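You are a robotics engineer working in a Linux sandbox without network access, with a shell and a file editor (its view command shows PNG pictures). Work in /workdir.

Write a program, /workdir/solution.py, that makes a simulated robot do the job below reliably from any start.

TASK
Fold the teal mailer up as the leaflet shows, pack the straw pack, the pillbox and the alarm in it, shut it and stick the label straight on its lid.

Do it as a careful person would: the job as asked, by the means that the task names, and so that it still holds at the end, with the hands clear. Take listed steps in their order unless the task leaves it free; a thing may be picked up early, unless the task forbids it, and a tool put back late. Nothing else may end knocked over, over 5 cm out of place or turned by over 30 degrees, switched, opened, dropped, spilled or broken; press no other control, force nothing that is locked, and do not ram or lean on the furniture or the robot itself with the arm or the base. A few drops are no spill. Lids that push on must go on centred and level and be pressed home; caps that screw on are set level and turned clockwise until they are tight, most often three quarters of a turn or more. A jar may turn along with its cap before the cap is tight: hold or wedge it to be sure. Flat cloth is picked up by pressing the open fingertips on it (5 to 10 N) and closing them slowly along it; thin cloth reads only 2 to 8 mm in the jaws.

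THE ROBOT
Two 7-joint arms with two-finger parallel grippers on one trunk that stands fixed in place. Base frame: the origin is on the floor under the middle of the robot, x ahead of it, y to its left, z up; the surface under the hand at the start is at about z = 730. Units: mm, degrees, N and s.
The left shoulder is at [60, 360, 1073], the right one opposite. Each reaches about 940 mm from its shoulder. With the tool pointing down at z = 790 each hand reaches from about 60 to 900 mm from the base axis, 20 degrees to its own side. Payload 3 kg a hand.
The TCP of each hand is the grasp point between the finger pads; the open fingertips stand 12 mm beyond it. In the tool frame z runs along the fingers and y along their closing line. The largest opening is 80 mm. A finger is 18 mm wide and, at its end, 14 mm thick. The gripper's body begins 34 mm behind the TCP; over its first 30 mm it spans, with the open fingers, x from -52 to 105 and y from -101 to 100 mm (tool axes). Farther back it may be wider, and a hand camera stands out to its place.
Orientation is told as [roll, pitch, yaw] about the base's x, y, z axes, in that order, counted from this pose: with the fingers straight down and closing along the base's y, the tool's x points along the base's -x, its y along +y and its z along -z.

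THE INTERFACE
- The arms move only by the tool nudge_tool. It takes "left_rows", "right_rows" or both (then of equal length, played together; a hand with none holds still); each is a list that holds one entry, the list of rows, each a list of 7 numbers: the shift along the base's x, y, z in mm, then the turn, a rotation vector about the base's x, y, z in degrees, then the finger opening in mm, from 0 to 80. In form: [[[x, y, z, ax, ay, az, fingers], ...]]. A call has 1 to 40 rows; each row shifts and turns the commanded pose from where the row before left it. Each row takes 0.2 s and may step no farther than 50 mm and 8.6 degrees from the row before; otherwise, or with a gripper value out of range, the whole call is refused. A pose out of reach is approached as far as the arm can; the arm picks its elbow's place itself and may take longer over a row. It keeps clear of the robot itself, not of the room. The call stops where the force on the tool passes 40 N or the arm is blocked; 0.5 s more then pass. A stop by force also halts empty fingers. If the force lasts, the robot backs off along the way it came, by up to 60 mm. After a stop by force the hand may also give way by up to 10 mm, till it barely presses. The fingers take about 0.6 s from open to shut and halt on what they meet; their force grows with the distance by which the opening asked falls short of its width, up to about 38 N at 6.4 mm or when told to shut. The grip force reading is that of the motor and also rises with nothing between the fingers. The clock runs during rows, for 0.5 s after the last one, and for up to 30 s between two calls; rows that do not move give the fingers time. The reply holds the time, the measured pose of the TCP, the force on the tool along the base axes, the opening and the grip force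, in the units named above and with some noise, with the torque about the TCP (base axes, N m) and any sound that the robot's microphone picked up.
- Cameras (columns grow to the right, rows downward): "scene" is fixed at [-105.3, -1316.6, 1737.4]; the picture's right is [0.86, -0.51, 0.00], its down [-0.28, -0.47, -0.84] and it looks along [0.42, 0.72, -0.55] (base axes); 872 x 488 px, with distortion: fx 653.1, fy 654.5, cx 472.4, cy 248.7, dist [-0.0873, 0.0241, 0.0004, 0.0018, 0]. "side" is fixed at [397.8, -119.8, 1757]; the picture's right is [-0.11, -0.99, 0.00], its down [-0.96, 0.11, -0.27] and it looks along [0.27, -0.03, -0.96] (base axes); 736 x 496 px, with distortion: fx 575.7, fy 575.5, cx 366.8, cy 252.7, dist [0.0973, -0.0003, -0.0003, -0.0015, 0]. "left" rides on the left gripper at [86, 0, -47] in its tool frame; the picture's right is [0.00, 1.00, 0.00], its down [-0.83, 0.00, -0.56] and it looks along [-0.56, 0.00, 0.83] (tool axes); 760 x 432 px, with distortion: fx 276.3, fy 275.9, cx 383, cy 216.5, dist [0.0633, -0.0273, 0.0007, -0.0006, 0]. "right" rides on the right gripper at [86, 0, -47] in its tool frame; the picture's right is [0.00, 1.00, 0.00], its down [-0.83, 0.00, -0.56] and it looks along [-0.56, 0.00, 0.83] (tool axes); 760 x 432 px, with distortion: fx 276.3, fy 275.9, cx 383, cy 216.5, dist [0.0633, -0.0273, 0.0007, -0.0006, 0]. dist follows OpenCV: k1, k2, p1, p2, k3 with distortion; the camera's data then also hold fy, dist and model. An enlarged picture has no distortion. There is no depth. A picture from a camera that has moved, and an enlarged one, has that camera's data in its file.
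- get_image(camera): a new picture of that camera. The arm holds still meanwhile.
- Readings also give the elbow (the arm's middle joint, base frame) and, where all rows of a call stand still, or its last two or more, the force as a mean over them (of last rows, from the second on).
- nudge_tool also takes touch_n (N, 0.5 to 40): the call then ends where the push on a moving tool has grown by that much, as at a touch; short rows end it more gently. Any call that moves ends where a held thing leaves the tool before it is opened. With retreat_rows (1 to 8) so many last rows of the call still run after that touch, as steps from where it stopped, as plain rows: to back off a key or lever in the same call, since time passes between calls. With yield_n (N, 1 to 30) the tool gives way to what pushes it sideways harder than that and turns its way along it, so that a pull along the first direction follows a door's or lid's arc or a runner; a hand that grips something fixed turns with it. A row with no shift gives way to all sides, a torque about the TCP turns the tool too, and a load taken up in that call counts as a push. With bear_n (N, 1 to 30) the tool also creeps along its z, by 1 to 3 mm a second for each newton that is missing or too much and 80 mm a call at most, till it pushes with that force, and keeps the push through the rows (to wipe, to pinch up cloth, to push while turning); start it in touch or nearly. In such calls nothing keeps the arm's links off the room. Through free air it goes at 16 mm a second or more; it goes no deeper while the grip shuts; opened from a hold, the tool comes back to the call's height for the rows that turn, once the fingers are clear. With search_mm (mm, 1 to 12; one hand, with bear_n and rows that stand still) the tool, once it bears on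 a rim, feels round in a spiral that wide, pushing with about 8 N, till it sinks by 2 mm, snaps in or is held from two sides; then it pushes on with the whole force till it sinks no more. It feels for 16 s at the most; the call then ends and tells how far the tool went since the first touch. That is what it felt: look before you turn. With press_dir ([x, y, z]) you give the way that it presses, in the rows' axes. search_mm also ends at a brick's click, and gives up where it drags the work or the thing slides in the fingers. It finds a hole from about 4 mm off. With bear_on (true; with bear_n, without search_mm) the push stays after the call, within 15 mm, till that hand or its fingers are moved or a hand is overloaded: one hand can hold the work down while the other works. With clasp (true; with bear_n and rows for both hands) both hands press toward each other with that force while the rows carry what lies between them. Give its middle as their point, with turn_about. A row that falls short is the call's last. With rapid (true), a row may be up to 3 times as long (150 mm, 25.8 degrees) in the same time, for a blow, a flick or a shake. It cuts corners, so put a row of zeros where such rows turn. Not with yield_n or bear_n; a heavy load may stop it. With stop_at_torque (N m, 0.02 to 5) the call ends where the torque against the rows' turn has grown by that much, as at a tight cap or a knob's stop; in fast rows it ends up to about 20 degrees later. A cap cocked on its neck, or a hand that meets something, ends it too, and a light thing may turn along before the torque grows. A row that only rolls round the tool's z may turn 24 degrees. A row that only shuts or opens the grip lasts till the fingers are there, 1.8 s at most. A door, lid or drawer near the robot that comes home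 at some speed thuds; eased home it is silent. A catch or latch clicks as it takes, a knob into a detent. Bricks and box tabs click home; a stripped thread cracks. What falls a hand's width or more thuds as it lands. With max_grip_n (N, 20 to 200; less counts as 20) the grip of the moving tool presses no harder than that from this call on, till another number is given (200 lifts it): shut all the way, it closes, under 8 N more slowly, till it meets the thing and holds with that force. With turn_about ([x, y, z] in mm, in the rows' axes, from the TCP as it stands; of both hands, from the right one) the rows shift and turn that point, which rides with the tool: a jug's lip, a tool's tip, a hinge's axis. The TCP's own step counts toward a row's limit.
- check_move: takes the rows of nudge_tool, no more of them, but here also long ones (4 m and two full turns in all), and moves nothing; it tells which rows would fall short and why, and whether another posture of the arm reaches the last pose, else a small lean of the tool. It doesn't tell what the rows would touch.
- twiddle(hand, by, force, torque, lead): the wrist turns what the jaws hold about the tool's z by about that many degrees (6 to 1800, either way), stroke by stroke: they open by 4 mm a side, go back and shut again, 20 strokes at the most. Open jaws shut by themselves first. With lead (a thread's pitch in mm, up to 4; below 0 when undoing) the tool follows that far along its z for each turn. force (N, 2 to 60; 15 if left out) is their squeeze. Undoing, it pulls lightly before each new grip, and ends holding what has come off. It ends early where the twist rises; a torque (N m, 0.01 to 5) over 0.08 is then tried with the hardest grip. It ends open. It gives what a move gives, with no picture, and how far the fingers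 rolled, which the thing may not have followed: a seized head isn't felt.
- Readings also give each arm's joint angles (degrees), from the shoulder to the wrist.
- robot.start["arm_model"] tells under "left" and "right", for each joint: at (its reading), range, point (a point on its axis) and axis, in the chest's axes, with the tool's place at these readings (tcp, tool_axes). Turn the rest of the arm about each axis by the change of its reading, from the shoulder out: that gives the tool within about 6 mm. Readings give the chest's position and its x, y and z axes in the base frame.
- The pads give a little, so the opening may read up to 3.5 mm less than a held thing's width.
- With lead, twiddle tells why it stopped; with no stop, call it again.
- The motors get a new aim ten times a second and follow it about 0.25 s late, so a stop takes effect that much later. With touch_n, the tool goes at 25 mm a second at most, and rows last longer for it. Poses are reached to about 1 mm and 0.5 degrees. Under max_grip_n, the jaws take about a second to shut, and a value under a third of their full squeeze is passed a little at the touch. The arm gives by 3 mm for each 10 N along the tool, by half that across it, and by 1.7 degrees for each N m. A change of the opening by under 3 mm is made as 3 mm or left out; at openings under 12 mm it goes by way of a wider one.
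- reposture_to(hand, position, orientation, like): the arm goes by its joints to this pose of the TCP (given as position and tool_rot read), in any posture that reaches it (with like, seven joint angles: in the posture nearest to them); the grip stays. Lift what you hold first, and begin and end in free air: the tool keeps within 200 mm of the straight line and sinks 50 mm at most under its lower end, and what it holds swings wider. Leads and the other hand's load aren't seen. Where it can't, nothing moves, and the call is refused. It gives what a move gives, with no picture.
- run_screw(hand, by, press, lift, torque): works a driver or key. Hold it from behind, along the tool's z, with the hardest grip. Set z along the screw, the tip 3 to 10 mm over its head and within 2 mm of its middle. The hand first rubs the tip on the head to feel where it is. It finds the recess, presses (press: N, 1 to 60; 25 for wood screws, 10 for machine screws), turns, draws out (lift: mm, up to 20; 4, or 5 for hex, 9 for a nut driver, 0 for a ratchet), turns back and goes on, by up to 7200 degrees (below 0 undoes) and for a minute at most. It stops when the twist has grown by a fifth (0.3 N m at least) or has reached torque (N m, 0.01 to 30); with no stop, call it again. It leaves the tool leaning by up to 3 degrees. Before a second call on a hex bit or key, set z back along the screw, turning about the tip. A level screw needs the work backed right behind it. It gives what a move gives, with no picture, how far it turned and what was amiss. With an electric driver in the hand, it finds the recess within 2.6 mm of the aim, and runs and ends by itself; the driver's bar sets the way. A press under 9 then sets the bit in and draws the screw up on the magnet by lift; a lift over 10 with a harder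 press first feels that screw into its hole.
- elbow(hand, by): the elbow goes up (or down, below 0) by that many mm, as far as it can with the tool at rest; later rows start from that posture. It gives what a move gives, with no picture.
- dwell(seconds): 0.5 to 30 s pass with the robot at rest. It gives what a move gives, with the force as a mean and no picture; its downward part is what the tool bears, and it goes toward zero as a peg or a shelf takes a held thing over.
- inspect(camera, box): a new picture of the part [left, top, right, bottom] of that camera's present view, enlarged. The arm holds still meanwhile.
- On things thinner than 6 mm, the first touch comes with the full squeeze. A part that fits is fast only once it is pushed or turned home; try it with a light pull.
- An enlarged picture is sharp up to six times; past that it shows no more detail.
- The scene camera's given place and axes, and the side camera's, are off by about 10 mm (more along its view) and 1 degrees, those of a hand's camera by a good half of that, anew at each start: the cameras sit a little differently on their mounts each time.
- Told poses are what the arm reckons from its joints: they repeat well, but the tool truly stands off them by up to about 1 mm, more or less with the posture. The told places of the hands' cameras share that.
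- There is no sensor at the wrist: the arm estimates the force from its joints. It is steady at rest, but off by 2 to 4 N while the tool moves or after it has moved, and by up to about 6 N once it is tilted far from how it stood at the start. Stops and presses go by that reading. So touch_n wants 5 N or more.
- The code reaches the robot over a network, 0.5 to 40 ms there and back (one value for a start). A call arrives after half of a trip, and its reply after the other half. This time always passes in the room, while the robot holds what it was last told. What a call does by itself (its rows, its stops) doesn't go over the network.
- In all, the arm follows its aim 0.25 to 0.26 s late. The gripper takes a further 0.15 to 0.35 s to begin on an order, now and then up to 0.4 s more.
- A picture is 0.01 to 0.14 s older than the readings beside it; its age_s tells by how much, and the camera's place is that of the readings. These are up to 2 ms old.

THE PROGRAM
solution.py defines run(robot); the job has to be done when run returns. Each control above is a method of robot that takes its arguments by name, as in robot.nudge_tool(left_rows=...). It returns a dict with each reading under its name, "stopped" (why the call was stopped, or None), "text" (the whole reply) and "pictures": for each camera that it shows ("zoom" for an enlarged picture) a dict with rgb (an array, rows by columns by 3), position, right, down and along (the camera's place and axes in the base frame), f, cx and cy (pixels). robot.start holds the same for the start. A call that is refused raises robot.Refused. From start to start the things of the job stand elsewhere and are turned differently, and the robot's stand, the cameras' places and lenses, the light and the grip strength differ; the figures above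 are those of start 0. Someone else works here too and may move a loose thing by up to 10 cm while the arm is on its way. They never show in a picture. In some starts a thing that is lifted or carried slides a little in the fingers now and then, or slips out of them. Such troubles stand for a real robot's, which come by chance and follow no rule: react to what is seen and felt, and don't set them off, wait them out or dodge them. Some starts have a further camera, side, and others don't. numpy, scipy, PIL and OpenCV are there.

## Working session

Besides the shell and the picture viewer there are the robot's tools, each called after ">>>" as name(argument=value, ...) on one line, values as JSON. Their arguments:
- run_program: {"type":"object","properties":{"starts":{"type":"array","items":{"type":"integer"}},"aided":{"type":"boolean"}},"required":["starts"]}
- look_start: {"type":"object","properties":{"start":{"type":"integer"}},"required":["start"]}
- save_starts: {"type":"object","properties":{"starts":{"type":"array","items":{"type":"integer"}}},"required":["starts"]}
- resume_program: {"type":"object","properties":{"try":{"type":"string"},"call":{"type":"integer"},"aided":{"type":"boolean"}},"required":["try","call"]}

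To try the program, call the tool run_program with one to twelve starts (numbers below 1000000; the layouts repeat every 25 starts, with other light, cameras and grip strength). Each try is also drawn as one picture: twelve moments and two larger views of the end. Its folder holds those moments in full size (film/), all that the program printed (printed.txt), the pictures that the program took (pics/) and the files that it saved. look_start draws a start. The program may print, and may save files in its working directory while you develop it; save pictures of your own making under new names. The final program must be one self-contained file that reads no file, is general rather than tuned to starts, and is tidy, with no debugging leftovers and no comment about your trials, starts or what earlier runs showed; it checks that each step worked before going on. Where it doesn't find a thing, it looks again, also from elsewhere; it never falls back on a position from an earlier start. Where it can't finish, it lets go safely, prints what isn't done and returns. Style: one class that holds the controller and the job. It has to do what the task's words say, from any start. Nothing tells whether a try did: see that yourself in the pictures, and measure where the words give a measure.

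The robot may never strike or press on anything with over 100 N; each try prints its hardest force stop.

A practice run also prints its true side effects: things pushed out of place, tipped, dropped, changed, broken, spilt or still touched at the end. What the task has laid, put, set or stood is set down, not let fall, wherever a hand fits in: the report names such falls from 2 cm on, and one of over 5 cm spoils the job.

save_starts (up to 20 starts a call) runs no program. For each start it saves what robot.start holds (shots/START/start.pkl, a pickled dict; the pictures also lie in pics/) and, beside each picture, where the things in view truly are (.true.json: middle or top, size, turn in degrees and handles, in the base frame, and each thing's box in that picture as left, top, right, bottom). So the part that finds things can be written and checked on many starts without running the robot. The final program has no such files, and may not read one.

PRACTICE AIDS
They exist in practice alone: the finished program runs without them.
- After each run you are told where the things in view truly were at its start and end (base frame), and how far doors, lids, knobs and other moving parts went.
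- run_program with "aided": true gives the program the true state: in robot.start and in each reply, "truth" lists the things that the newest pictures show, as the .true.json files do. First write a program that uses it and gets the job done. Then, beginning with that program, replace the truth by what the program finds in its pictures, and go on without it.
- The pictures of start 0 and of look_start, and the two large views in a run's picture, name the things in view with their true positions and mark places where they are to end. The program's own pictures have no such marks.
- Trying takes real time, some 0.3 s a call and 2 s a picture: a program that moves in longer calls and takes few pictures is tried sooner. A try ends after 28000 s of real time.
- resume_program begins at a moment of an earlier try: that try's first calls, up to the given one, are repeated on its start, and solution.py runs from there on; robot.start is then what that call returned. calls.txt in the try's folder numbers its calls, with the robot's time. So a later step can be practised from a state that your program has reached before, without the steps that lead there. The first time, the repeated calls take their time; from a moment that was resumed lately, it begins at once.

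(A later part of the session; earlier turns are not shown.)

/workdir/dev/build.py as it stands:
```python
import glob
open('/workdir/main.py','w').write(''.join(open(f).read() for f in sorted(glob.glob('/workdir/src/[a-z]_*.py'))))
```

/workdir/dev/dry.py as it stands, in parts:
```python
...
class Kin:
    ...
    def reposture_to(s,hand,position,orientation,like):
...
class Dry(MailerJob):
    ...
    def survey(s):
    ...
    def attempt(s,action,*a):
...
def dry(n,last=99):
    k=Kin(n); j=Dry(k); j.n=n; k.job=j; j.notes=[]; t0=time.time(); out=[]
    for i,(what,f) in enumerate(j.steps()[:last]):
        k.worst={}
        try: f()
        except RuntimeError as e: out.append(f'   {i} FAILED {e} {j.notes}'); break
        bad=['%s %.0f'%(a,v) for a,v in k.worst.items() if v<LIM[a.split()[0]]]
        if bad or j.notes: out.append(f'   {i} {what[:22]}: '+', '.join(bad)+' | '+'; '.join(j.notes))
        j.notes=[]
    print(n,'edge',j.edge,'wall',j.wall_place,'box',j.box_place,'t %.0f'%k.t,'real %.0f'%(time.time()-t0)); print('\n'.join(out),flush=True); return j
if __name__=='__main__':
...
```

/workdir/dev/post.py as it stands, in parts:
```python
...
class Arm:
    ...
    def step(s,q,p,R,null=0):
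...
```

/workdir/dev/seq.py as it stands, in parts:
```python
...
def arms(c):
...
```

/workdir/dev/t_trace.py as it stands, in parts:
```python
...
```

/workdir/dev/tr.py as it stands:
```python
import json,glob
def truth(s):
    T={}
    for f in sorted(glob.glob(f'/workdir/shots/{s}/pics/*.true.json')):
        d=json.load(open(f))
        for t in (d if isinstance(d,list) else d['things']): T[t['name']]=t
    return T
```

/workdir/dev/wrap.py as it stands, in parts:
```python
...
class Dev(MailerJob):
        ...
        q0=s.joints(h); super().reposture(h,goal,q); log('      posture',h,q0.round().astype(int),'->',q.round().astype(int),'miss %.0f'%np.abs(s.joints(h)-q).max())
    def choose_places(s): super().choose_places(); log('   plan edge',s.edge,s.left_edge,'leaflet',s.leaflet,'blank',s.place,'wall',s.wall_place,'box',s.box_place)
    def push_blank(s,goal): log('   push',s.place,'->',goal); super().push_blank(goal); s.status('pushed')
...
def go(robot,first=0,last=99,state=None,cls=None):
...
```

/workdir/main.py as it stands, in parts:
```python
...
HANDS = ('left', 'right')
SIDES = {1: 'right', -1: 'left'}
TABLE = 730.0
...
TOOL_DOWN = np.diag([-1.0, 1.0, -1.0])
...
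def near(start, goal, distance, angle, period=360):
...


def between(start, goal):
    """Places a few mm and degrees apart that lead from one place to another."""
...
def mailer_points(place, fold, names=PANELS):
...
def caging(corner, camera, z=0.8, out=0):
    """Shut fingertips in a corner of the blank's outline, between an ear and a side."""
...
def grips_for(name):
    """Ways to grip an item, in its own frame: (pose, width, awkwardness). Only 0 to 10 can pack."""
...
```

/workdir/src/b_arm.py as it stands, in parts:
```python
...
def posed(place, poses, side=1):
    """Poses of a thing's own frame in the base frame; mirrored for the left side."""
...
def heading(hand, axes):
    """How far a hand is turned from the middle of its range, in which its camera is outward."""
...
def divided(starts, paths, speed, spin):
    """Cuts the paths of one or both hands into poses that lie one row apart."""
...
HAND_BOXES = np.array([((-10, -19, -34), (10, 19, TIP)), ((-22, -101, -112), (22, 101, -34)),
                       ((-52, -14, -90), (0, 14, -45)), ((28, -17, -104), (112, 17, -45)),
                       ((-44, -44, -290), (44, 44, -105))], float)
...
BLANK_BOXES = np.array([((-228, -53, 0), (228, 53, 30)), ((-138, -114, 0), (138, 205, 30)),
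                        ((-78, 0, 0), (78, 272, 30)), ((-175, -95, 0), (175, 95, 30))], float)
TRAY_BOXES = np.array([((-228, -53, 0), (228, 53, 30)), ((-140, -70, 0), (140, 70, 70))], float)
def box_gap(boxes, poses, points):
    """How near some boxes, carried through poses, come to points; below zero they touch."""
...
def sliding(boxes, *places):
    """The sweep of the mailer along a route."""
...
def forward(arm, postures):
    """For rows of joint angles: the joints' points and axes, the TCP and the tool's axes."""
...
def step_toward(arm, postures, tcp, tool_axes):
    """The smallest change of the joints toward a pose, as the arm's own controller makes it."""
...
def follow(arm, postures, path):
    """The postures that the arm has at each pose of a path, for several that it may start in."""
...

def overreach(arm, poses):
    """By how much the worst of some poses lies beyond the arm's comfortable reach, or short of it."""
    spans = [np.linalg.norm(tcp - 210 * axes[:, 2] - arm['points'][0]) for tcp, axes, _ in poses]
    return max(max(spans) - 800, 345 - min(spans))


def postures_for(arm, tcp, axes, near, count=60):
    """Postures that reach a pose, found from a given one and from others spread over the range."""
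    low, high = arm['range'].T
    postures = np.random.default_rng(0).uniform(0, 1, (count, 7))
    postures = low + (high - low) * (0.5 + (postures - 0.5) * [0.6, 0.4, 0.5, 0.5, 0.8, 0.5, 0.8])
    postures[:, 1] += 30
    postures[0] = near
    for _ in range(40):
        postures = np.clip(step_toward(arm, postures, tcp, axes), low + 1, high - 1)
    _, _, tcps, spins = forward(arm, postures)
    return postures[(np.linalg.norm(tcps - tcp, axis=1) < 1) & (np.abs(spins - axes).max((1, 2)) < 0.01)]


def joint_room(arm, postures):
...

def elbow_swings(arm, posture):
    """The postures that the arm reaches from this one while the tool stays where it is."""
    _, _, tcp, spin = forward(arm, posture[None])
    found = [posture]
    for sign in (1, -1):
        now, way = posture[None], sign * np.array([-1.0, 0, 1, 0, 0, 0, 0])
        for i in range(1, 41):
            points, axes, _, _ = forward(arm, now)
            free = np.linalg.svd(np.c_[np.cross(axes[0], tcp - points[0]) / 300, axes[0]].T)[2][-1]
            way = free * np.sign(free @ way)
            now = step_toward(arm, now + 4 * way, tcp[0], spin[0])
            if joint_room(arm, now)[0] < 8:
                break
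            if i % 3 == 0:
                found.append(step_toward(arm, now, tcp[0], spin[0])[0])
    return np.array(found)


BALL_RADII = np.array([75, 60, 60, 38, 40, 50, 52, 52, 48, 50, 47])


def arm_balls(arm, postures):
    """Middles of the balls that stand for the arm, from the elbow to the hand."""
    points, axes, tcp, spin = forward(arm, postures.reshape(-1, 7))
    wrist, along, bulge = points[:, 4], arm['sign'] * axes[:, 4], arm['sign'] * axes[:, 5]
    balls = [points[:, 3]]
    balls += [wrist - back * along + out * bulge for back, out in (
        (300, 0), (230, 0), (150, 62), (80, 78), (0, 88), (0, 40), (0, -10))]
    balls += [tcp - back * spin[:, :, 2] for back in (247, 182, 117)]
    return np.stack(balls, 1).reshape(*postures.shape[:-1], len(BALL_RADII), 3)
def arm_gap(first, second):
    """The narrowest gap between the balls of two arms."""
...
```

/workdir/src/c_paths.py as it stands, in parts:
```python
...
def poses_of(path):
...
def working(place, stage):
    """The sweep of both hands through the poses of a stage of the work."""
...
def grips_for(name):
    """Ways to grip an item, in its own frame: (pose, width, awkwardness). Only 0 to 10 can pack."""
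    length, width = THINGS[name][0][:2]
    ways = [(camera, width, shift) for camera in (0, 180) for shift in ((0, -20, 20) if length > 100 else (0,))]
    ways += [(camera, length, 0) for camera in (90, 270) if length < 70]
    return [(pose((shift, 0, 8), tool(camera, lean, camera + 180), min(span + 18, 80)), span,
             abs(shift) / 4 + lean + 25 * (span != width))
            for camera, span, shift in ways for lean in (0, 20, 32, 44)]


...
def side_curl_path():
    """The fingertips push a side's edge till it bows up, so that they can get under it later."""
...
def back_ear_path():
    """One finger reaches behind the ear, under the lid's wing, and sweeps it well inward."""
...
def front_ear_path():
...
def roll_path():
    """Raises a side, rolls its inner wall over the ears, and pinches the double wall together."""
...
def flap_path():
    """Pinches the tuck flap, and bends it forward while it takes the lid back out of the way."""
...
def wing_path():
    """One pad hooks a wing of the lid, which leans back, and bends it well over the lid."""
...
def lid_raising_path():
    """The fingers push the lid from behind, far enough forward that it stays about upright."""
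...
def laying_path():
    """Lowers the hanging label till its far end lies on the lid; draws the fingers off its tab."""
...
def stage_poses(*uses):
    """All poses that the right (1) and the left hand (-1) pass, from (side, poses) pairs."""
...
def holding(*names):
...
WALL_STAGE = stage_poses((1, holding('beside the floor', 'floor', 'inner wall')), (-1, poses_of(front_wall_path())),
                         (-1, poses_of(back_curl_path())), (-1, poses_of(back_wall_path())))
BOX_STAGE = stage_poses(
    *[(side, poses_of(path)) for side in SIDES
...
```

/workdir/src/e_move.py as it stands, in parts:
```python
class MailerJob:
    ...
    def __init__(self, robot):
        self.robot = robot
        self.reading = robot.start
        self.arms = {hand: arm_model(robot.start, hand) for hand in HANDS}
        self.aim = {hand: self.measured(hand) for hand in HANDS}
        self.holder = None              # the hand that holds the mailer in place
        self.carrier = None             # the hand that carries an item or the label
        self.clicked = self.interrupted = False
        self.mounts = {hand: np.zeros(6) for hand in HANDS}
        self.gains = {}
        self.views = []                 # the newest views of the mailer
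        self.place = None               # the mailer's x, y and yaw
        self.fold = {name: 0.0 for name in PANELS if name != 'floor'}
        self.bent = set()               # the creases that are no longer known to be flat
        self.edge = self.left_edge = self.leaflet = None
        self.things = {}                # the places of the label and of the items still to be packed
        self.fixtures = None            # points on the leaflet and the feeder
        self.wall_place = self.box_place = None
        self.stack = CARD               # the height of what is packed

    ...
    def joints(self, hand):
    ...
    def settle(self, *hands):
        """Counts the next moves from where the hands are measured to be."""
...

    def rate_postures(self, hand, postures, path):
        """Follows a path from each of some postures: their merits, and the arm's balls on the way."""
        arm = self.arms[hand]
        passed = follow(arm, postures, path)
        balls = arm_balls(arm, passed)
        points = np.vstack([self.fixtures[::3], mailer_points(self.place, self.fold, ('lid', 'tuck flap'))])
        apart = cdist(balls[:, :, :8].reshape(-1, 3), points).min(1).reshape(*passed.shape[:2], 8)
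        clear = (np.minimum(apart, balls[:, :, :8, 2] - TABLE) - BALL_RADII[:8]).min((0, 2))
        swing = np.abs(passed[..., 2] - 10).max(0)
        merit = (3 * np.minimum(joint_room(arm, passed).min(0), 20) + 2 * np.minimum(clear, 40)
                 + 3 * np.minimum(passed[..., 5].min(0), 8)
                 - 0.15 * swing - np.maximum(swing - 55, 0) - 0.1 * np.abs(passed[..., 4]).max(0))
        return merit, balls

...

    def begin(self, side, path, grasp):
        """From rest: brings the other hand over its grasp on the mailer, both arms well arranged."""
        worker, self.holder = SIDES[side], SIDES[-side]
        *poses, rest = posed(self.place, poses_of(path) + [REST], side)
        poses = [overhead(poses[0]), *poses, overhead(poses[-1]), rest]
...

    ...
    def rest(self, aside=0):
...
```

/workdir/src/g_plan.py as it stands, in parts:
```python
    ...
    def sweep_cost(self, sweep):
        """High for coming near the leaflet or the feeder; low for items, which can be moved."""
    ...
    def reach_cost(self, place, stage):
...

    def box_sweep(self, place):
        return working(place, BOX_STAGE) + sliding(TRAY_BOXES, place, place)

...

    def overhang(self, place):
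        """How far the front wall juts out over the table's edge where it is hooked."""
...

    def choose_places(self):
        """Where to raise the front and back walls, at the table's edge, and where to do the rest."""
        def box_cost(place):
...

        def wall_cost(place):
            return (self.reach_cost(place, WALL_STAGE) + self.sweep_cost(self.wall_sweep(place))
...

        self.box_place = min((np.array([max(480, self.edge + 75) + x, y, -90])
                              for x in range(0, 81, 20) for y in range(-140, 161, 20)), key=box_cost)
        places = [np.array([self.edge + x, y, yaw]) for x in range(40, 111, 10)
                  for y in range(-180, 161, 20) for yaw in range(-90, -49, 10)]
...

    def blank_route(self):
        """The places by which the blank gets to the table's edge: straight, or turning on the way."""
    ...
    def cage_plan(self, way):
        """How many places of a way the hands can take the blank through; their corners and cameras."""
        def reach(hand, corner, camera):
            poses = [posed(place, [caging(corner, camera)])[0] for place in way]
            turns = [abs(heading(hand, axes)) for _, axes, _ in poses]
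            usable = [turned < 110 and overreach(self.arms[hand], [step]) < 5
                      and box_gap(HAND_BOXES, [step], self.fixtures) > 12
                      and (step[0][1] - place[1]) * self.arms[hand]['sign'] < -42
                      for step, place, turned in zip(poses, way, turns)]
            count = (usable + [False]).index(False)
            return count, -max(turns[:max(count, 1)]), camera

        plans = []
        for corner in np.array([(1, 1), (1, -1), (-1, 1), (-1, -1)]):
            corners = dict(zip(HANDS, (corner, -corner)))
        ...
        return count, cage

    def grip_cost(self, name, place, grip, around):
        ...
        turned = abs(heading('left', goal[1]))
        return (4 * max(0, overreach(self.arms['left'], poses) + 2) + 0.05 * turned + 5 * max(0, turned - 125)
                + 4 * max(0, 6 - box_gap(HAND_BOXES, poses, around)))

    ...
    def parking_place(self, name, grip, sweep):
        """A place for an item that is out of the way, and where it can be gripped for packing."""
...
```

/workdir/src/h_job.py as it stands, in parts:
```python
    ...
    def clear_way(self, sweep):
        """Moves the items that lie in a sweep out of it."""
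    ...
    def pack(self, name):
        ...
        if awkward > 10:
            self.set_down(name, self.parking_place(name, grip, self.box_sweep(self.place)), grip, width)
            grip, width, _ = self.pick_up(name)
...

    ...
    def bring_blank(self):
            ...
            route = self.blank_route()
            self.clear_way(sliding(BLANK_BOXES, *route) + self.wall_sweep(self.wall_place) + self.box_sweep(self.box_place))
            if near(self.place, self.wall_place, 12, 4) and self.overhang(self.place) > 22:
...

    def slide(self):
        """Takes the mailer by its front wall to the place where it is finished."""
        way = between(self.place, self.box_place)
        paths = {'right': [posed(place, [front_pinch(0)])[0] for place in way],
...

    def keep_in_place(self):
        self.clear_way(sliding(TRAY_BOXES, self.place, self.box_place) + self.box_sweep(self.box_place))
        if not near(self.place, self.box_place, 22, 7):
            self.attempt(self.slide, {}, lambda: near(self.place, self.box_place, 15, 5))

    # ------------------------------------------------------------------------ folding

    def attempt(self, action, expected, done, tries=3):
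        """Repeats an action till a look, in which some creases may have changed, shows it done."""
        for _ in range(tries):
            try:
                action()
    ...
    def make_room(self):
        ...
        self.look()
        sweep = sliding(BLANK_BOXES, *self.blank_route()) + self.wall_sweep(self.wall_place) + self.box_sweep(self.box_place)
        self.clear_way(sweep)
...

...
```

```bash
cd /workdir; export OMP_NUM_THREADS=1 OPENBLAS_NUM_THREADS=1; python - <<'E'
p='src/b_arm.py'; s=open(p).read()
old=s[s.index("def elbow_swings"):s.index("BALL_RADII =")]
new='''def elbow_swings(arm, posture):
    """The chain of postures in which the tool stays where it is, and this one's number in it."""
    _, _, tcp, spin = forward(arm, posture[None])
    chains = []
    for sign in (1, -1):
        now, way, chain = posture[None], sign * np.array([-1.0, 0, 1, 0, 0, 0, 0]), []
        for i in range(1, 61):
            points, axes, _, _ = forward(arm, now)
            free = np.linalg.svd(np.c_[np.cross(axes[0], tcp - points[0]) / 300, axes[0]].T)[2][-1]
            way = free * np.sign(free @ way)
            now = step_toward(arm, now + 4 * way, tcp[0], spin[0])
            if joint_room(arm, now)[0] < min(8, joint_room(arm, posture)):
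                break
            if i % 3 == 0:
                chain.append(step_toward(arm, now, tcp[0], spin[0])[0])
        chains.append(chain)
    return np.array(chains[1][::-1] + [posture] + chains[0]), len(chains[1])


def shortfall(value, wanted):
    return np.maximum(wanted - value, 0)


def crowding(gap):
    """The cost of a gap between the arms."""
    return 4 * shortfall(gap, 32) + 0.3 * shortfall(gap, 70)


'''
s=s.replace(old,new); open(p,'w').write(s)
p='src/e_move.py'; s=open(p).read()
old=s[s.index("    def rate_postures"):s.index("    def begin(self")]
new='''    def posture_costs(self, hand, postures, path):
        """Follows a path from each of some postures: what that costs, and the arm's balls on the way."""
        arm = self.arms[hand]
        passed = follow(arm, postures, path)
        balls = arm_balls(arm, passed)
        points = np.vstack([self.fixtures[::3], mailer_points(self.place, self.fold, ('lid', 'tuck flap'))])
        apart = cdist(balls[:, :, :8].reshape(-1, 3), points).min(1).reshape(*passed.shape[:2], 8)
        clear = (np.minimum(apart, balls[:, :, :8, 2] - TABLE) - BALL_RADII[:8]).min((0, 2))
        elbows = (balls[:, :, 0] - arm['points'][0]) * [1, -arm['sign'], 1]
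        costs = (8 * shortfall(joint_room(arm, passed).min(0), 12) + 4 * shortfall(clear, 30)
                 + 3 * shortfall(passed[..., 5].min(0), 8) + 0.1 * np.abs(passed[..., 4]).max(0)
                 + 0.5 * shortfall(elbows[..., 1].min(0), -130) + 0.1 * shortfall(elbows[..., 2].min(0), 150)
                 + 0.05 * np.abs(passed[-1, :, 2]))
        return costs, balls

    def reposture(self, hand, goal, posture):
        turned = Rotation.from_matrix(goal[1] @ TOOL_DOWN).as_euler('xyz', degrees=True)
        self.reading = self.robot.reposture_to(hand=hand, position=goal[0].tolist(),
                                               orientation=turned.tolist(), like=posture.tolist())
        self.settle(hand)

    def arrange(self, paths):
        """Swings the elbows to where both arms can follow their paths, clear of each other."""
        steps = divided(self.aim, paths, 60, 20)
        swings = [elbow_swings(self.arms[hand], self.joints(hand)) for hand in HANDS]
        costs, balls = [], []
        for hand, (chain, now) in zip(HANDS, swings):
            cost, passed = self.posture_costs(hand, chain, [step[hand] for step in steps])
            costs.append(cost + 4 * (np.arange(len(chain)) != now))
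            balls.append(passed)
        gaps = np.min([arm_gap(left[:, None], right) for left, right in zip(*balls)], 0)
        total = crowding(gaps) + costs[0][:, None] + costs[1]
        for hand, (chain, now), best in zip(HANDS, swings, np.unravel_index(total.argmin(), total.shape)):
            goal = self.aim[hand]
            for number in np.linspace(now, best, (abs(best - now) + 5) // 6 + 1)[1:]:
                self.reposture(hand, goal, chain[round(number)])

    def arrange_one(self, hand, path):
        self.arrange({other: path if other == hand else [self.aim[other]] * len(path) for other in HANDS})

    def jump(self, hand, path):
        """Goes by the joints to a path's first pose, in the posture that suits the path best."""
        arm, other = self.arms[hand], HANDS[hand == 'left']
        postures = postures_for(arm, *path[0][:2], self.joints(hand), 200)
        if not len(postures):
            raise RuntimeError(f'the {hand} arm has no posture for that')
        costs, balls = self.posture_costs(hand, postures, path)
        costs += crowding(arm_gap(balls, arm_balls(self.arms[other], self.joints(other))).min(0))
        costs += 0.1 * np.abs(postures - self.joints(hand))[:, :5].sum(1)
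        self.reposture(hand, path[0], postures[costs.argmin()])

'''
s=s.replace(old,new); open(p,'w').write(s)

p='src/c_paths.py'; s=open(p).read()
old=s[s.index("BOX_STAGE = "):]
new='''TRAY_STAGE = stage_poses(
    *[(side, poses_of(path)) for side in SIDES
      for path in (side_curl_path(), back_ear_path(), front_ear_path(), roll_path())],
    *[(side, holding('outer wall', 'top of the front wall')) for side in SIDES])
LID_STAGE = stage_poses(
    *[(side, poses_of(wing_path())) for side in SIDES],
    (1, holding('top of the front wall', 'top of the side wall') + poses_of(laying_path())),
    (-1, poses_of(flap_path()) + poses_of(lid_raising_path())))
'''
s=s.replace(old,new); open(p,'w').write(s)

p='src/g_plan.py'; s=open(p).read()
old=s[s.index("    def box_sweep"):s.index("    def overhang")]
new='''    def lid_sweep(self, place):
        return working(place, LID_STAGE) + sliding(TRAY_BOXES[1:], place, place)

    def tray_sweep(self, place):
        return working(place, TRAY_STAGE) + sliding(TRAY_BOXES, place, place)

    def wall_sweep(self, place):
        return (working(place, WALL_STAGE) + sliding(BLANK_BOXES, place, place)
                + sliding(TRAY_BOXES, place, self.tray_place))

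    def whole_sweep(self, route):
        return (sliding(BLANK_BOXES, *route) + self.wall_sweep(self.wall_place)
                + self.tray_sweep(self.tray_place) + self.lid_sweep(self.lid_place))

'''
s=s.replace(old,new)
old=s[s.index('        """Where to raise the front and back'):s.index("        def wall_cost")]
new='''        """Where to raise the front and back walls, where to finish the tray, and where the rest."""
        def lid_cost(place):
            return (self.reach_cost(place, LID_STAGE) + self.sweep_cost(self.lid_sweep(place))
                    + 0.08 * abs(place[0] - 530) + 0.06 * abs(place[1]))

        def tray_cost(place):
            return (self.reach_cost(place, TRAY_STAGE) + self.sweep_cost(self.tray_sweep(place))
                    + 0.3 * shortfall(place[0], 540) + 0.06 * abs(place[1]) + 8 * any(place != self.lid_place))

'''
s=s.replace(old,new)
old=s[s.index("        self.box_place = min("):s.index("        places = [np.array([self.edge + x, y, yaw]) for x in range(40")]
new='''        places = [np.array([max(460, self.edge + 75) + x, y, -90])
                  for x in range(0, 101, 20) for y in range(-140, 161, 20)]
        self.lid_place = min(places, key=lid_cost)
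        self.tray_place = min(places, key=tray_cost)
'''
s=s.replace(old,new); open(p,'w').write(s)

p='src/e_move.py'; s=open(p).read()
s=s.replace("self.wall_place = self.box_place = None","self.wall_place = self.tray_place = self.lid_place = None"); open(p,'w').write(s)

p='src/h_job.py'; s=open(p).read()
s=s.replace("self.parking_place(name, grip, self.box_sweep(self.place))","self.parking_place(name, grip, self.lid_sweep(self.place))")
s=s.replace("            self.clear_way(sliding(BLANK_BOXES, *route) + self.wall_sweep(self.wall_place) + self.box_sweep(self.box_place))","            self.clear_way(self.whole_sweep(route))")
s=s.replace("        sweep = sliding(BLANK_BOXES, *self.blank_route()) + self.wall_sweep(self.wall_place) + self.box_sweep(self.box_place)","        sweep = self.whole_sweep(self.blank_route())")
s=s.replace('''    def slide(self):
        """Takes the mailer by its front wall to the place where it is finished."""
        way = between(self.place, self.box_place)''','''    def slide(self, goal):
        """Takes the mailer to a place by its front wall."""
        way = between(self.place, goal)''')
old=s[s.index("    def keep_in_place"):s.index("    # ------------------------------------------------------------------------ folding")]
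new='''    def keep_in_place(self):
        """Gets the mailer to where the present stage is done, and the items out of the way."""
        goal, sweep = self.lid_place, self.lid_sweep(self.lid_place)
        if min(self.fold[f'{side} outer wall'] for side in HANDS) < 90:
            goal = self.tray_place
            sweep += self.tray_sweep(goal) + sliding(TRAY_BOXES, self.place, goal)
        self.clear_way(sweep + sliding(TRAY_BOXES[1:], self.place, goal))
        if not near(self.place, goal, 22, 7):
            self.attempt(partial(self.slide, goal), {}, lambda: near(self.place, goal, 15, 5))

'''
s=s.replace(old,new); open(p,'w').write(s)
E
grep -n "box_place\|box_sweep\|BOX_STAGE" src/* dev/wrap.py dev/dry.py | cut -c1-120
sed -i "s/'box',s.box_place/'tray',s.tray_place,'lid',s.lid_place/" dev/wrap.py; sed -i "s/'box',j.box_place/'tray',j.tray_place,'lid',j.lid_place/" dev/dry.py
cd dev; python build.py; (python dry.py 6 0 2 4 > /tmp/a.txt 2>&1 &) ; python dry.py 16 10 1 3 > /tmp/b.txt 2>&1; sleep 5; cat /tmp/a.txt /tmp/b.txt | grep -v Interrupted | cut -c1-220
```

```text
dev/wrap.py:72:    def choose_places(s): super().choose_places(); log('   plan edge',s.edge,s.left_edge,'leaflet',s.leaf
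dev/dry.py:88:    print(n,'edge',j.edge,'wall',j.wall_place,'box',j.box_place,'t %.0f'%k.t,'real %.0f'%(time.time()-t0))
6 edge 284 wall [ 354 -140  -70] tray [540 140 -90] lid [480 -20 -90] t 1067 real 57
   1 make room:  | park straw [664 485   0]; grip alarm 45; park alarm [424 485 180]
   2 raise the front wall:  | push [ 354. -140.  -70.]
   5 loosen the right side: room r 1, reach r -80 | 
   12 roll the left side ove: room r 5 | 
   13 fold the tuck flap: room r 5 | 
   21 stick the label on: fix r 12 | 
0 edge 428 wall [508 -60 -50] tray [543 -60 -90] lid [503  20 -90] t 1128 real 49
   1 make room:  | park straw [628 336 270]; park pillb [748 336   0]
   2 raise the front wall: arms 14 | push [508. -60. -50.]
   13 fold the tuck flap: link l 14 | 
   21 stick the label on: reach r -14, fix r 12 | 
2 edge 428 wall [508 -40 -50] tray [543  20 -90] lid [503  20 -90] t 1111 real 45
   1 make room: hands 3, room l -24, link l -81 | park straw [688 386  90]; park pillb [778 311 270]; grip alarm 69; park alarm [598 386  90]
   2 raise the front wall: arms 15 | push [508. -40. -50.]
   13 fold the tuck flap: link l 14 | 
   21 stick the label on: fix r 12 | 
4 edge 334 wall [384 -40 -80] tray [500   0 -90] lid [500   0 -90] t 1051 real 37
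   1 make room:  | park alarm [714 234  90]
   2 raise the front wall: fix r 5 | push [384. -40. -80.]
   5 loosen the right side: link r 11 | 
   13 fold the tuck flap: link l 14 | 
   17 pack the pillbox:  | grip pillb 25; park pillb [624 234  90]
   21 stick the label on: reach r -44, fix r 12 | 
16 edge 284 wall [364  40 -50] tray [560 160 -90] lid [520  60 -90] t 1068 real 67
   1 make room:  | park straw [394 534 270]; park pillb [634 534  90]; park alarm [724 259  90]
   2 raise the front wall: reach l -23 | push [368.  39. -56.]; ERR the hands cannot get at the blank; ERR the hands cannot get at the blank; ERR the hands cannot get at the blank; ERR the hands cannot get at the blank; 
   3 loosen the back: reach l -23 | 
   4 raise the back wall: room l 1, reach l -23 | 
   5 loosen the right side: room l 1, reach l -76, link r -25 | 
   13 fold the tuck flap: link l 12 | 
   21 stick the label on: room r 2, reach r -83, fix r 12 | 
10 edge 432 wall [512   0 -50] tray [547 -20 -90] lid [507  20 -90] t 1148 real 51
   1 make room:  | park straw [692 411  90]; grip pillb 20; park pillb [602 436  90]
   2 raise the front wall: arms 17 | push [546.  28.  -9.]; push [512.   0. -50.]
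   13 fold the tuck flap: link l 14 | 
   21 stick the label on: fix r 12 | 
1 edge 382 wall [462   0 -60] tray [540 -60 -90] lid [500   0 -90] t 1049 real 40
   2 raise the front wall:  | push [462.   0. -60.]
   13 fold the tuck flap: link l 12 | 
   21 stick the label on: fix r 12 | 
3 edge 334 wall [404  20 -80] tray [540 140 -90] lid [520  60 -90] t 1095 real 38
   1 make room:  | park pillb [654 534   0]
   2 raise the front wall: reach l -27 | push [404.  20. -80.]
   5 loosen the right side: link r -7 | 
   13 fold the tuck flap: link l 12 | 
   21 stick the label on: fix r 12 | 
```

```bash
cd /workdir/dev; export OMP_NUM_THREADS=1 OPENBLAS_NUM_THREADS=1; (python t_trace.py 3 5 6 | head -12 | cut -c1-200 > /tmp/a.txt;  python t_trace.py 4 2 3 | grep -B1 -A1 fix | cut -c1-200 >> /tmp/a.txt) & python t_trace.py 2 1 2 | tail -16 | cut -c1-200 >/tmp/b.txt; wait; cat /tmp/a.txt /tmp/b.txt
```

```text
STEP loosen the right side
repo arrange/reposture          r[ 450. -150.  262.][ 47. -14. -22. 147.   9.  43. -81.] 
repo arrange/reposture          r[ 450. -150.  262.][ 77. -21. -52. 147.  -7.  43. -69.] 
nudg keep_in_place/slide        r[348. -31. 102.][ 77.  11. -26. 153.   0.  12. -49.] 
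nudg keep_in_place/slide        r[353. -30.  50.][ 68.  21. -16. 150.   9.   5. -55.] 
nudg slide/set_jaws             r[353. -30.  50.][ 68.  21. -16. 150.   9.   5. -55.] 
nudg keep_in_place/slide        l[540. 313. 262.][ -12.   -5.   14.  137.   18.   49. -100.] r[481. 100.  50.][ 65.  39. -16. 113.  11.  25. -47.] link r -7
nudg slide/set_jaws             r[481. 100.  50.][ 65.  39. -16. 113.  11.  25. -47.] 
nudg keep_in_place/slide        r[476. 100. 102.][ 68.  32. -19. 115.   9.  30. -46.] 
nudg rest/rise                  r[476. 100. 262.][ 72.  16. -24. 113.   2.  48. -42.] 
nudg keep_in_place/rest         l[540. 313. 262.][ -12.   -5.   14.  137.   18.   49. -100.] r[540. -33. 262.][ 58.   9. -26. 122.  20.  45. -72.] 
repo arrange/reposture          r[540. -33. 262.][ 17.   8.  16. 123.  11.  43. -66.] 
nudg bring_blank/push_blank     l[324. -34. 262.][-14. -18.  69. 138.  22.  51. -38.] r[ 544. -310.  262.][ 22.  -5. -16. 136.  -2.  48. -95.] 
nudg bring_blank/push_blank     l[324. -34.  26.][-81. -35. 145. 135.  53.  24. -60.] r[ 544. -310.   26.][  17.   28.   -8.  137.   15.   15. -107.] fix r 5
nudg bring_blank/push_blank     l[324. -34.  16.][-83. -36. 147. 135.  55.  23. -61.] r[ 544. -310.   16.][  16.   30.   -7.  136.   15.   14. -107.] fix r 5
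nudg bring_blank/push_blank     l[324. -34.  13.][-83. -37. 147. 134.  55.  23. -61.] r[ 544. -310.   13.][  16.   31.   -7.  136.   15.   14. -108.] fix r 5
nudg bring_blank/push_blank     l[336. -41.  13.][-84. -38. 147. 132.  54.  24. -61.] r[ 532. -303.   13.][  17.   30.   -7.  138.   16.   13. -107.] fix r 7
nudg bring_blank/push_blank     l[317.  15.  13.][-85. -33. 149. 142.  60.  19. -69.] r[ 509. -249.   13.][  24.   29.   -7.  141.   17.   11. -100.] 
nudg set_down/shift             l[778. 311.  80.][ 14.  50. -13.  83.  13.  48. -93.] 
nudg rest/rise                  l[778. 311. 262.][ 15.  36. -15.  80.  10.  66. -91.] 
nudg clear_way/rest             l[553.  44. 262.][ 35.   9.  -5. 121.  16.  45. -71.] r[ 547. -302.  262.][  9.  -4.  -5. 136.  16.  48. -96.] 
repo arrange/reposture          l[553.  44. 262.][ -6.  11.  37. 121.   5.  44. -64.] 
nudg reach_for/travel           l[853.   4. 137.][ 24.  71.  11.  45. -61.  50. -94.] 
nudg reach_for/travel           l[852.  11.  57.][ 26.  83.   6.  33. -57.  48. -95.] 
nudg park/pick_up               l[813.   0.  69.][  48.   71.  -31.   65.  -17.   26. -101.] room l -1
nudg pick_up/feel               l[789. 148. -69.][  20.  116.  -45.  -11.   -3.   69. -105.] hands 3, room l -17, link l -48
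nudg pick_up/set_jaws           l[840.   5.  18.][  43.   92.  -42.   34.    1.   39. -106.] 
nudg pick_up/feel               l[ 795.  253. -142.][  20.  113.  -43.    8.   -2.   63. -105.] room l -14, link l -81
nudg set_down/travel            l[589. 386.  35.][  36.   58.  -43.  139.  -23.  -56. -135.] room l -23
nudg release_at/feel            l[589. 386.  17.][  35.   61.  -41.  137.  -21.  -57. -135.] room l -24
nudg release_at/set_jaws        l[589. 386.  17.][  35.   61.  -41.  137.  -21.  -57. -135.] room l -24
nudg set_down/shift             l[589. 386.  77.][  38.   50.  -47.  142.  -27.  -53. -136.] room l -24
nudg rest/rise                  l[589. 386. 262.][  72.    5.  -85.  151.  -40.  -20. -147.] room l -18
nudg rest                       l[553.  44. 262.][ 159.  -15. -127.  121.   -2.   44.  -59.] r[ 547. -302.  262.][  9.  -4.  -5. 136.  16.  48. -96.] room l 5
```

```bash
cd /workdir; export OMP_NUM_THREADS=1 OPENBLAS_NUM_THREADS=1; python - <<'E'
p='src/b_arm.py'; s=open(p).read()
old=s[s.index("def overreach"):s.index("def postures_for")]
new='''def overreach(arm, poses):
    """By how much the wrist, in the worst of some poses, is too far from the shoulder or too near."""
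    x, y, z = np.array([(tcp - arm['points'][0]) @ axes for tcp, axes, _ in poses]).T
    spans = np.hypot(np.hypot(x, y) - 88, z - 208)
    return max(spans.max() - 708, 262 - spans.min())


'''
s=s.replace(old,new); open(p,'w').write(s)
p='src/g_plan.py'; s=open(p).read()
old=s[s.index("        def reach(hand, corner, camera):"):s.index("        plans = []")]
new='''        def reach(hand, corner, camera):
            count, worst = 0, 0
            for place in way:
                step = posed(place, [caging(corner, camera, out=5)])
                turned, gap = abs(heading(hand, step[0][1])), box_gap(HAND_BOXES, step, self.fixtures)
                if (turned > 110 or gap < 10 or overreach(self.arms[hand], step) > 8
                        or (step[0][0][1] - place[1]) * self.arms[hand]['sign'] > -42):
                    break
                count, worst = count + 1, max(worst, turned + 4 * shortfall(gap, 30))
            return count, -worst, camera

'''
s=s.replace(old,new); open(p,'w').write(s)
E
cd dev; python build.py; python - <<'E'
from dry import *
k=Kin(6); a=k.arms['right']
for j4 in (20,26,35,45,55,65,160,165,170,174):
    q=np.array([[0,10,0,j4,0,45,0.]]); P,A,t,R=forward(a,q); x,y,z=(t[0]-a['points'][0])@R[0]; print(j4,np.linalg.norm(P[0,4]-P[0,0]).round(),np.hypot(np.hypot(x,y)-88,z-208).round(),end='; ')
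j=Dry(Kin(2)); j.n=2; j.robot.job=j; j.robot.check=lambda:0; j.survey(); print(j.things['alarm'])
for g,w,aw in grips_for('alarm'):
    P=posed(j.things['alarm'],[g]); print(w,aw,round(overreach(j.arms['left'],P)),round(overreach(j.arms['right'],P)),round(heading('left',P[0][1])),round(box_gap(HAND_BOXES,P,j.fixtures)))
E
```

```text
20 718.0 718.0; 26 719.0 719.0; 35 717.0 717.0; 45 710.0 710.0; 55 698.0 698.0; 65 680.0 680.0; 160 292.0 292.0; 165 264.0 264.0; 170 235.0 236.0; 174 213.0 213.0; [861.   8. 115.]
40 0.0 87 94 25 24
40 20.0 147 99 25 17
40 32.0 185 106 25 11
40 44.0 224 117 25 2
40 0.0 87 94 -155 24
40 20.0 41 98 -155 31
40 32.0 23 105 -155 36
40 44.0 11 115 -155 40
62 25.0 87 94 115 32
62 45.0 140 172 115 29
62 57.0 175 221 115 10
62 69.0 210 270 115 -23
62 25.0 87 94 -65 22
62 45.0 47 33 -65 42
62 57.0 31 9 -65 49
62 69.0 21 -2 -65 49
```

```bash
cd /workdir; export OMP_NUM_THREADS=1 OPENBLAS_NUM_THREADS=1; python - <<'E'
p='src/c_paths.py'; s=open(p).read()
s=s.replace("for shift in ((0, -20, 20) if length > 100 else (0,))]","for shift in (0, -18, 18)]")
open(p,'w').write(s)
p='src/g_plan.py'; s=open(p).read()
s=s.replace("4 * max(0, overreach(self.arms['left'], poses) + 2) + 0.05 * turned + 5 * max(0, turned - 125)","6 * max(0, overreach(self.arms['left'], poses) + 2) + 0.05 * turned + max(0, turned - 125)")
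open(p,'w').write(s)
E
cd dev; python build.py; (python dry.py 2:3 5 7 8 9 11 12 13 14 15 > /tmp/a.txt 2>&1 &) ; python dry.py 16:6 17 18 19 20 21 22 23 24 > /tmp/b.txt 2>&1; sleep 45; cat /tmp/a.txt /tmp/b.txt | grep -v "Interrupted\|label on: fix r 1[12] |\|flap: link l 1. |" | cut -c1-200
```

```text
2 edge 428 wall [508 -40 -50] tray [543  20 -90] lid [503  60 -90] t 183 real 21
   1 make room: room l -35 | park straw [688 386  90]; park pillb [778 311 270]; grip alarm 48; park alarm [598 386 270]
   2 raise the front wall: arms 15, room l -9 | push [508. -40. -50.]
5 edge 384 wall [454  80 -70] tray [540  80 -90] lid [480   0 -90] t 1100 real 29
   1 make room:  | grip straw 20; park straw [614 538  90]
   2 raise the front wall:  | push [454.  80. -70.]
7 edge 334 wall [414 -60 -70] tray [540   0 -90] lid [480   0 -90] t 1076 real 29
   1 make room:  | park alarm [444 350  90]; park straw [594 400 270]
   2 raise the front wall: reach r -19 | push [414. -60. -70.]
   5 loosen the right side: link r 12 | 
8 edge 432 wall [512   0 -50] tray [547   0 -90] lid [507  60 -90] t 1125 real 27
   1 make room:  | park pillb [692 460  90]
   2 raise the front wall: arms 16 | push [512.   0. -50.]
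   16 pack the straw pack: fix l 6 | 
9 edge 334 wall [394   0 -80] tray [560 160 -90] lid [480   0 -90] t 1123 real 27
   1 make room:  | park alarm [714 485  90]; park straw [744 260  90]
   2 raise the front wall: reach l -27 | push [394.   0. -80.]
   5 loosen the right side: link r -15 | 
   21 stick the label on: reach r -39, fix r 12 | 
11 edge 432 wall [512 -40 -50] tray [547   0 -90] lid [507  60 -90] t 1095 real 26
   1 make room:  | park pillb [602 385  90]
   2 raise the front wall: arms 15 | push [512. -40. -50.]
   7 fold in the right back: room r 3 | 
   18 pack the alarm:  | grip alarm 4
12 edge 384 wall [464 -40 -60] tray [520  60 -90] lid [480   0 -90] t 1145 real 41
   1 make room:  | park straw [674 434  90]
   2 raise the front wall:  | push [574. -80.  47.]; push [516. -59.  -9.]; push [464. -40. -60.]
   21 stick the label on: reach r -33, fix r 12 | 
13 edge 334 wall [394  20 -80] tray [540 -60 -90] lid [480   0 -90] t 1089 real 45
   1 make room:  | park pillb [654 325 270]
   2 raise the front wall:  | push [394.  20. -80.]
14 edge 430 wall [510 -80 -50] tray [545 -60 -90] lid [505  60 -90] t 1103 real 37
   1 make room:  | park alarm [540 386 270]
   2 raise the front wall: arms 12 | push [510. -80. -50.]
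15 edge 384 wall [464 -60 -60] tray [540 -20 -90] lid [480   0 -90] t 1074 real 33
   1 make room:  | park straw [434 380 270]
   2 raise the front wall:  | push [464. -60. -60.]
   21 stick the label on: room r 3, fix r 12 | 
   22 smooth the label down: room r 3 | 
16 edge 284 wall [364  40 -50] tray [560 160 -90] lid [500  60 -90] t 337 real 29
   1 make room:  | park straw [394 534 270]; park pillb [634 534  90]; park alarm [724 259  90]
   2 raise the front wall: room l -6, reach l -36 | push [366.  39. -53.]
   3 loosen the back: reach l -26 | 
   4 raise the back wall: room l 4, reach l -26 | 
   5 loosen the right side: room l -1, reach l -84, link r -25 | 
17 edge 284 wall [364 -60 -80] tray [540  20 -90] lid [480   0 -90] t 1068 real 27
   1 make room:  | park straw [664 380   0]; park alarm [424 355   0]
   2 raise the front wall: room r 4 | push [364. -60. -80.]
   5 loosen the right side: reach r -23, link r -19 | 
   18 pack the alarm: room l -19 | 
   21 stick the label on: reach r -58, fix r 12 | 
18 edge 384 wall [ 464 -160  -50] tray [560 -20 -90] lid [480   0 -90] t 1100 real 26
   1 make room:  | park alarm [434 330  90]
   2 raise the front wall: arms 12 | push [ 464. -160.  -50.]
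   5 loosen the right side: link r 13 | 
19 edge 334 wall [414 -40 -70] tray [560  60 -90] lid [480   0 -90] t 1112 real 27
   1 make room:  | park alarm [444 405  90]; park straw [684 405   0]
   2 raise the front wall:  | push [414. -40. -70.]
   5 loosen the right side: link r -6 | 
   21 stick the label on: reach r -54, fix r 12 | 
20 edge 334 wall [394   0 -80] tray [540 160 -90] lid [500  40 -90] t 1103 real 28
   1 make room:  | park pillb [624 534  90]; park alarm [444 509  90]
   2 raise the front wall:  | push [394.   0. -80.]
   5 loosen the right side: room r 4, link r -14 | 
   21 stick the label on: reach r -14, fix r 12 | 
21 edge 334 wall [414 -40 -70] tray [540  40 -90] lid [480   0 -90] t 1046 real 21
   2 raise the front wall:  | push [414. -40. -70.]
   5 loosen the right side: room r -5 | 
22 edge 430 wall [510 -80 -50] tray [545 -40 -90] lid [505  60 -90] t 1082 real 53
   1 make room:  | park straw [690 334 270]; park pillb [600 334  90]; park alarm [780 259  90]
   2 raise the front wall:  | push [ 642. -151.  189.]; ERR the hands cannot get at the blank; ERR the hands cannot get at the blank; ERR the hands cannot get at the blank; ERR the hands cannot get at
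   3 loosen the back: arms -96, hands -22, room l -67, reach l -12, link l -177 | 
   4 raise the back wall: arms -74, hands -22, room l -24, reach l -12, link l -27 | 
   5 loosen the right side: arms -73, hands -21, room l -83, reach l -11 | 
   6 loosen the left side: room l -88 | 
   7 fold in the right back: room l -85 | 
   8 fold in the right fron: room l -85 | 
   9 fold in the left back : room l -90 | 
   10 fold in the left front: room l -99 | 
   11 roll the right side ov: room l -89 | 
   12 roll the left side ove: room l -94 | 
   13 fold the tuck flap: arms -34, room l -95, link l 4 | 
   14 fold the right wing: room l -96 | 
   15 fold the left wing: room l -95 | 
   16 pack the straw pack: room l -96 | 
   17 pack the pillbox: room l -96 | 
   18 pack the alarm: room l -95 | 
   19 raise the lid: room l -95 | 
   20 shut the lid: arms 23, room l -96 | 
   21 stick the label on: room l -95, fix r 12 | 
   22 smooth the label down: room l -95 | 
23 edge 284 wall [364  20 -60] tray [560 160 -90] lid [480   0 -90] t 1117 real 53
   1 make room:  | park straw [424 510   0]; park pillb [724 435  90]; park alarm [634 510   0]
   2 raise the front wall: room l -6, reach l -19 | push [364.  20. -60.]
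   3 loosen the back: reach l -19 | 
   4 raise the back wall: room l 3, reach l -19 | 
   5 loosen the right side: room l 3, reach l -66, link r -25 | 
   21 stick the label on: reach r -95, fix r 12 | 
24 edge 384 wall [464  60 -60] tray [540   0 -90] lid [480   0 -90] t 1127 real 36
   1 make room:  | park straw [794 350   0]; park alarm [614 350   0]; park pillb [794 125  90]
   2 raise the front wall: arms -40 | push [464.  60. -60.]
   4 raise the back wall: link r 5 | 
   5 loosen the right side: room r 3 | 
```

```bash
cd /workdir; cat > solution.py <<'E'
import sys; sys.path.insert(0,'/workdir/dev')
from wrap import *
def run(robot): go(robot)
E
```

```text
(no output)
```

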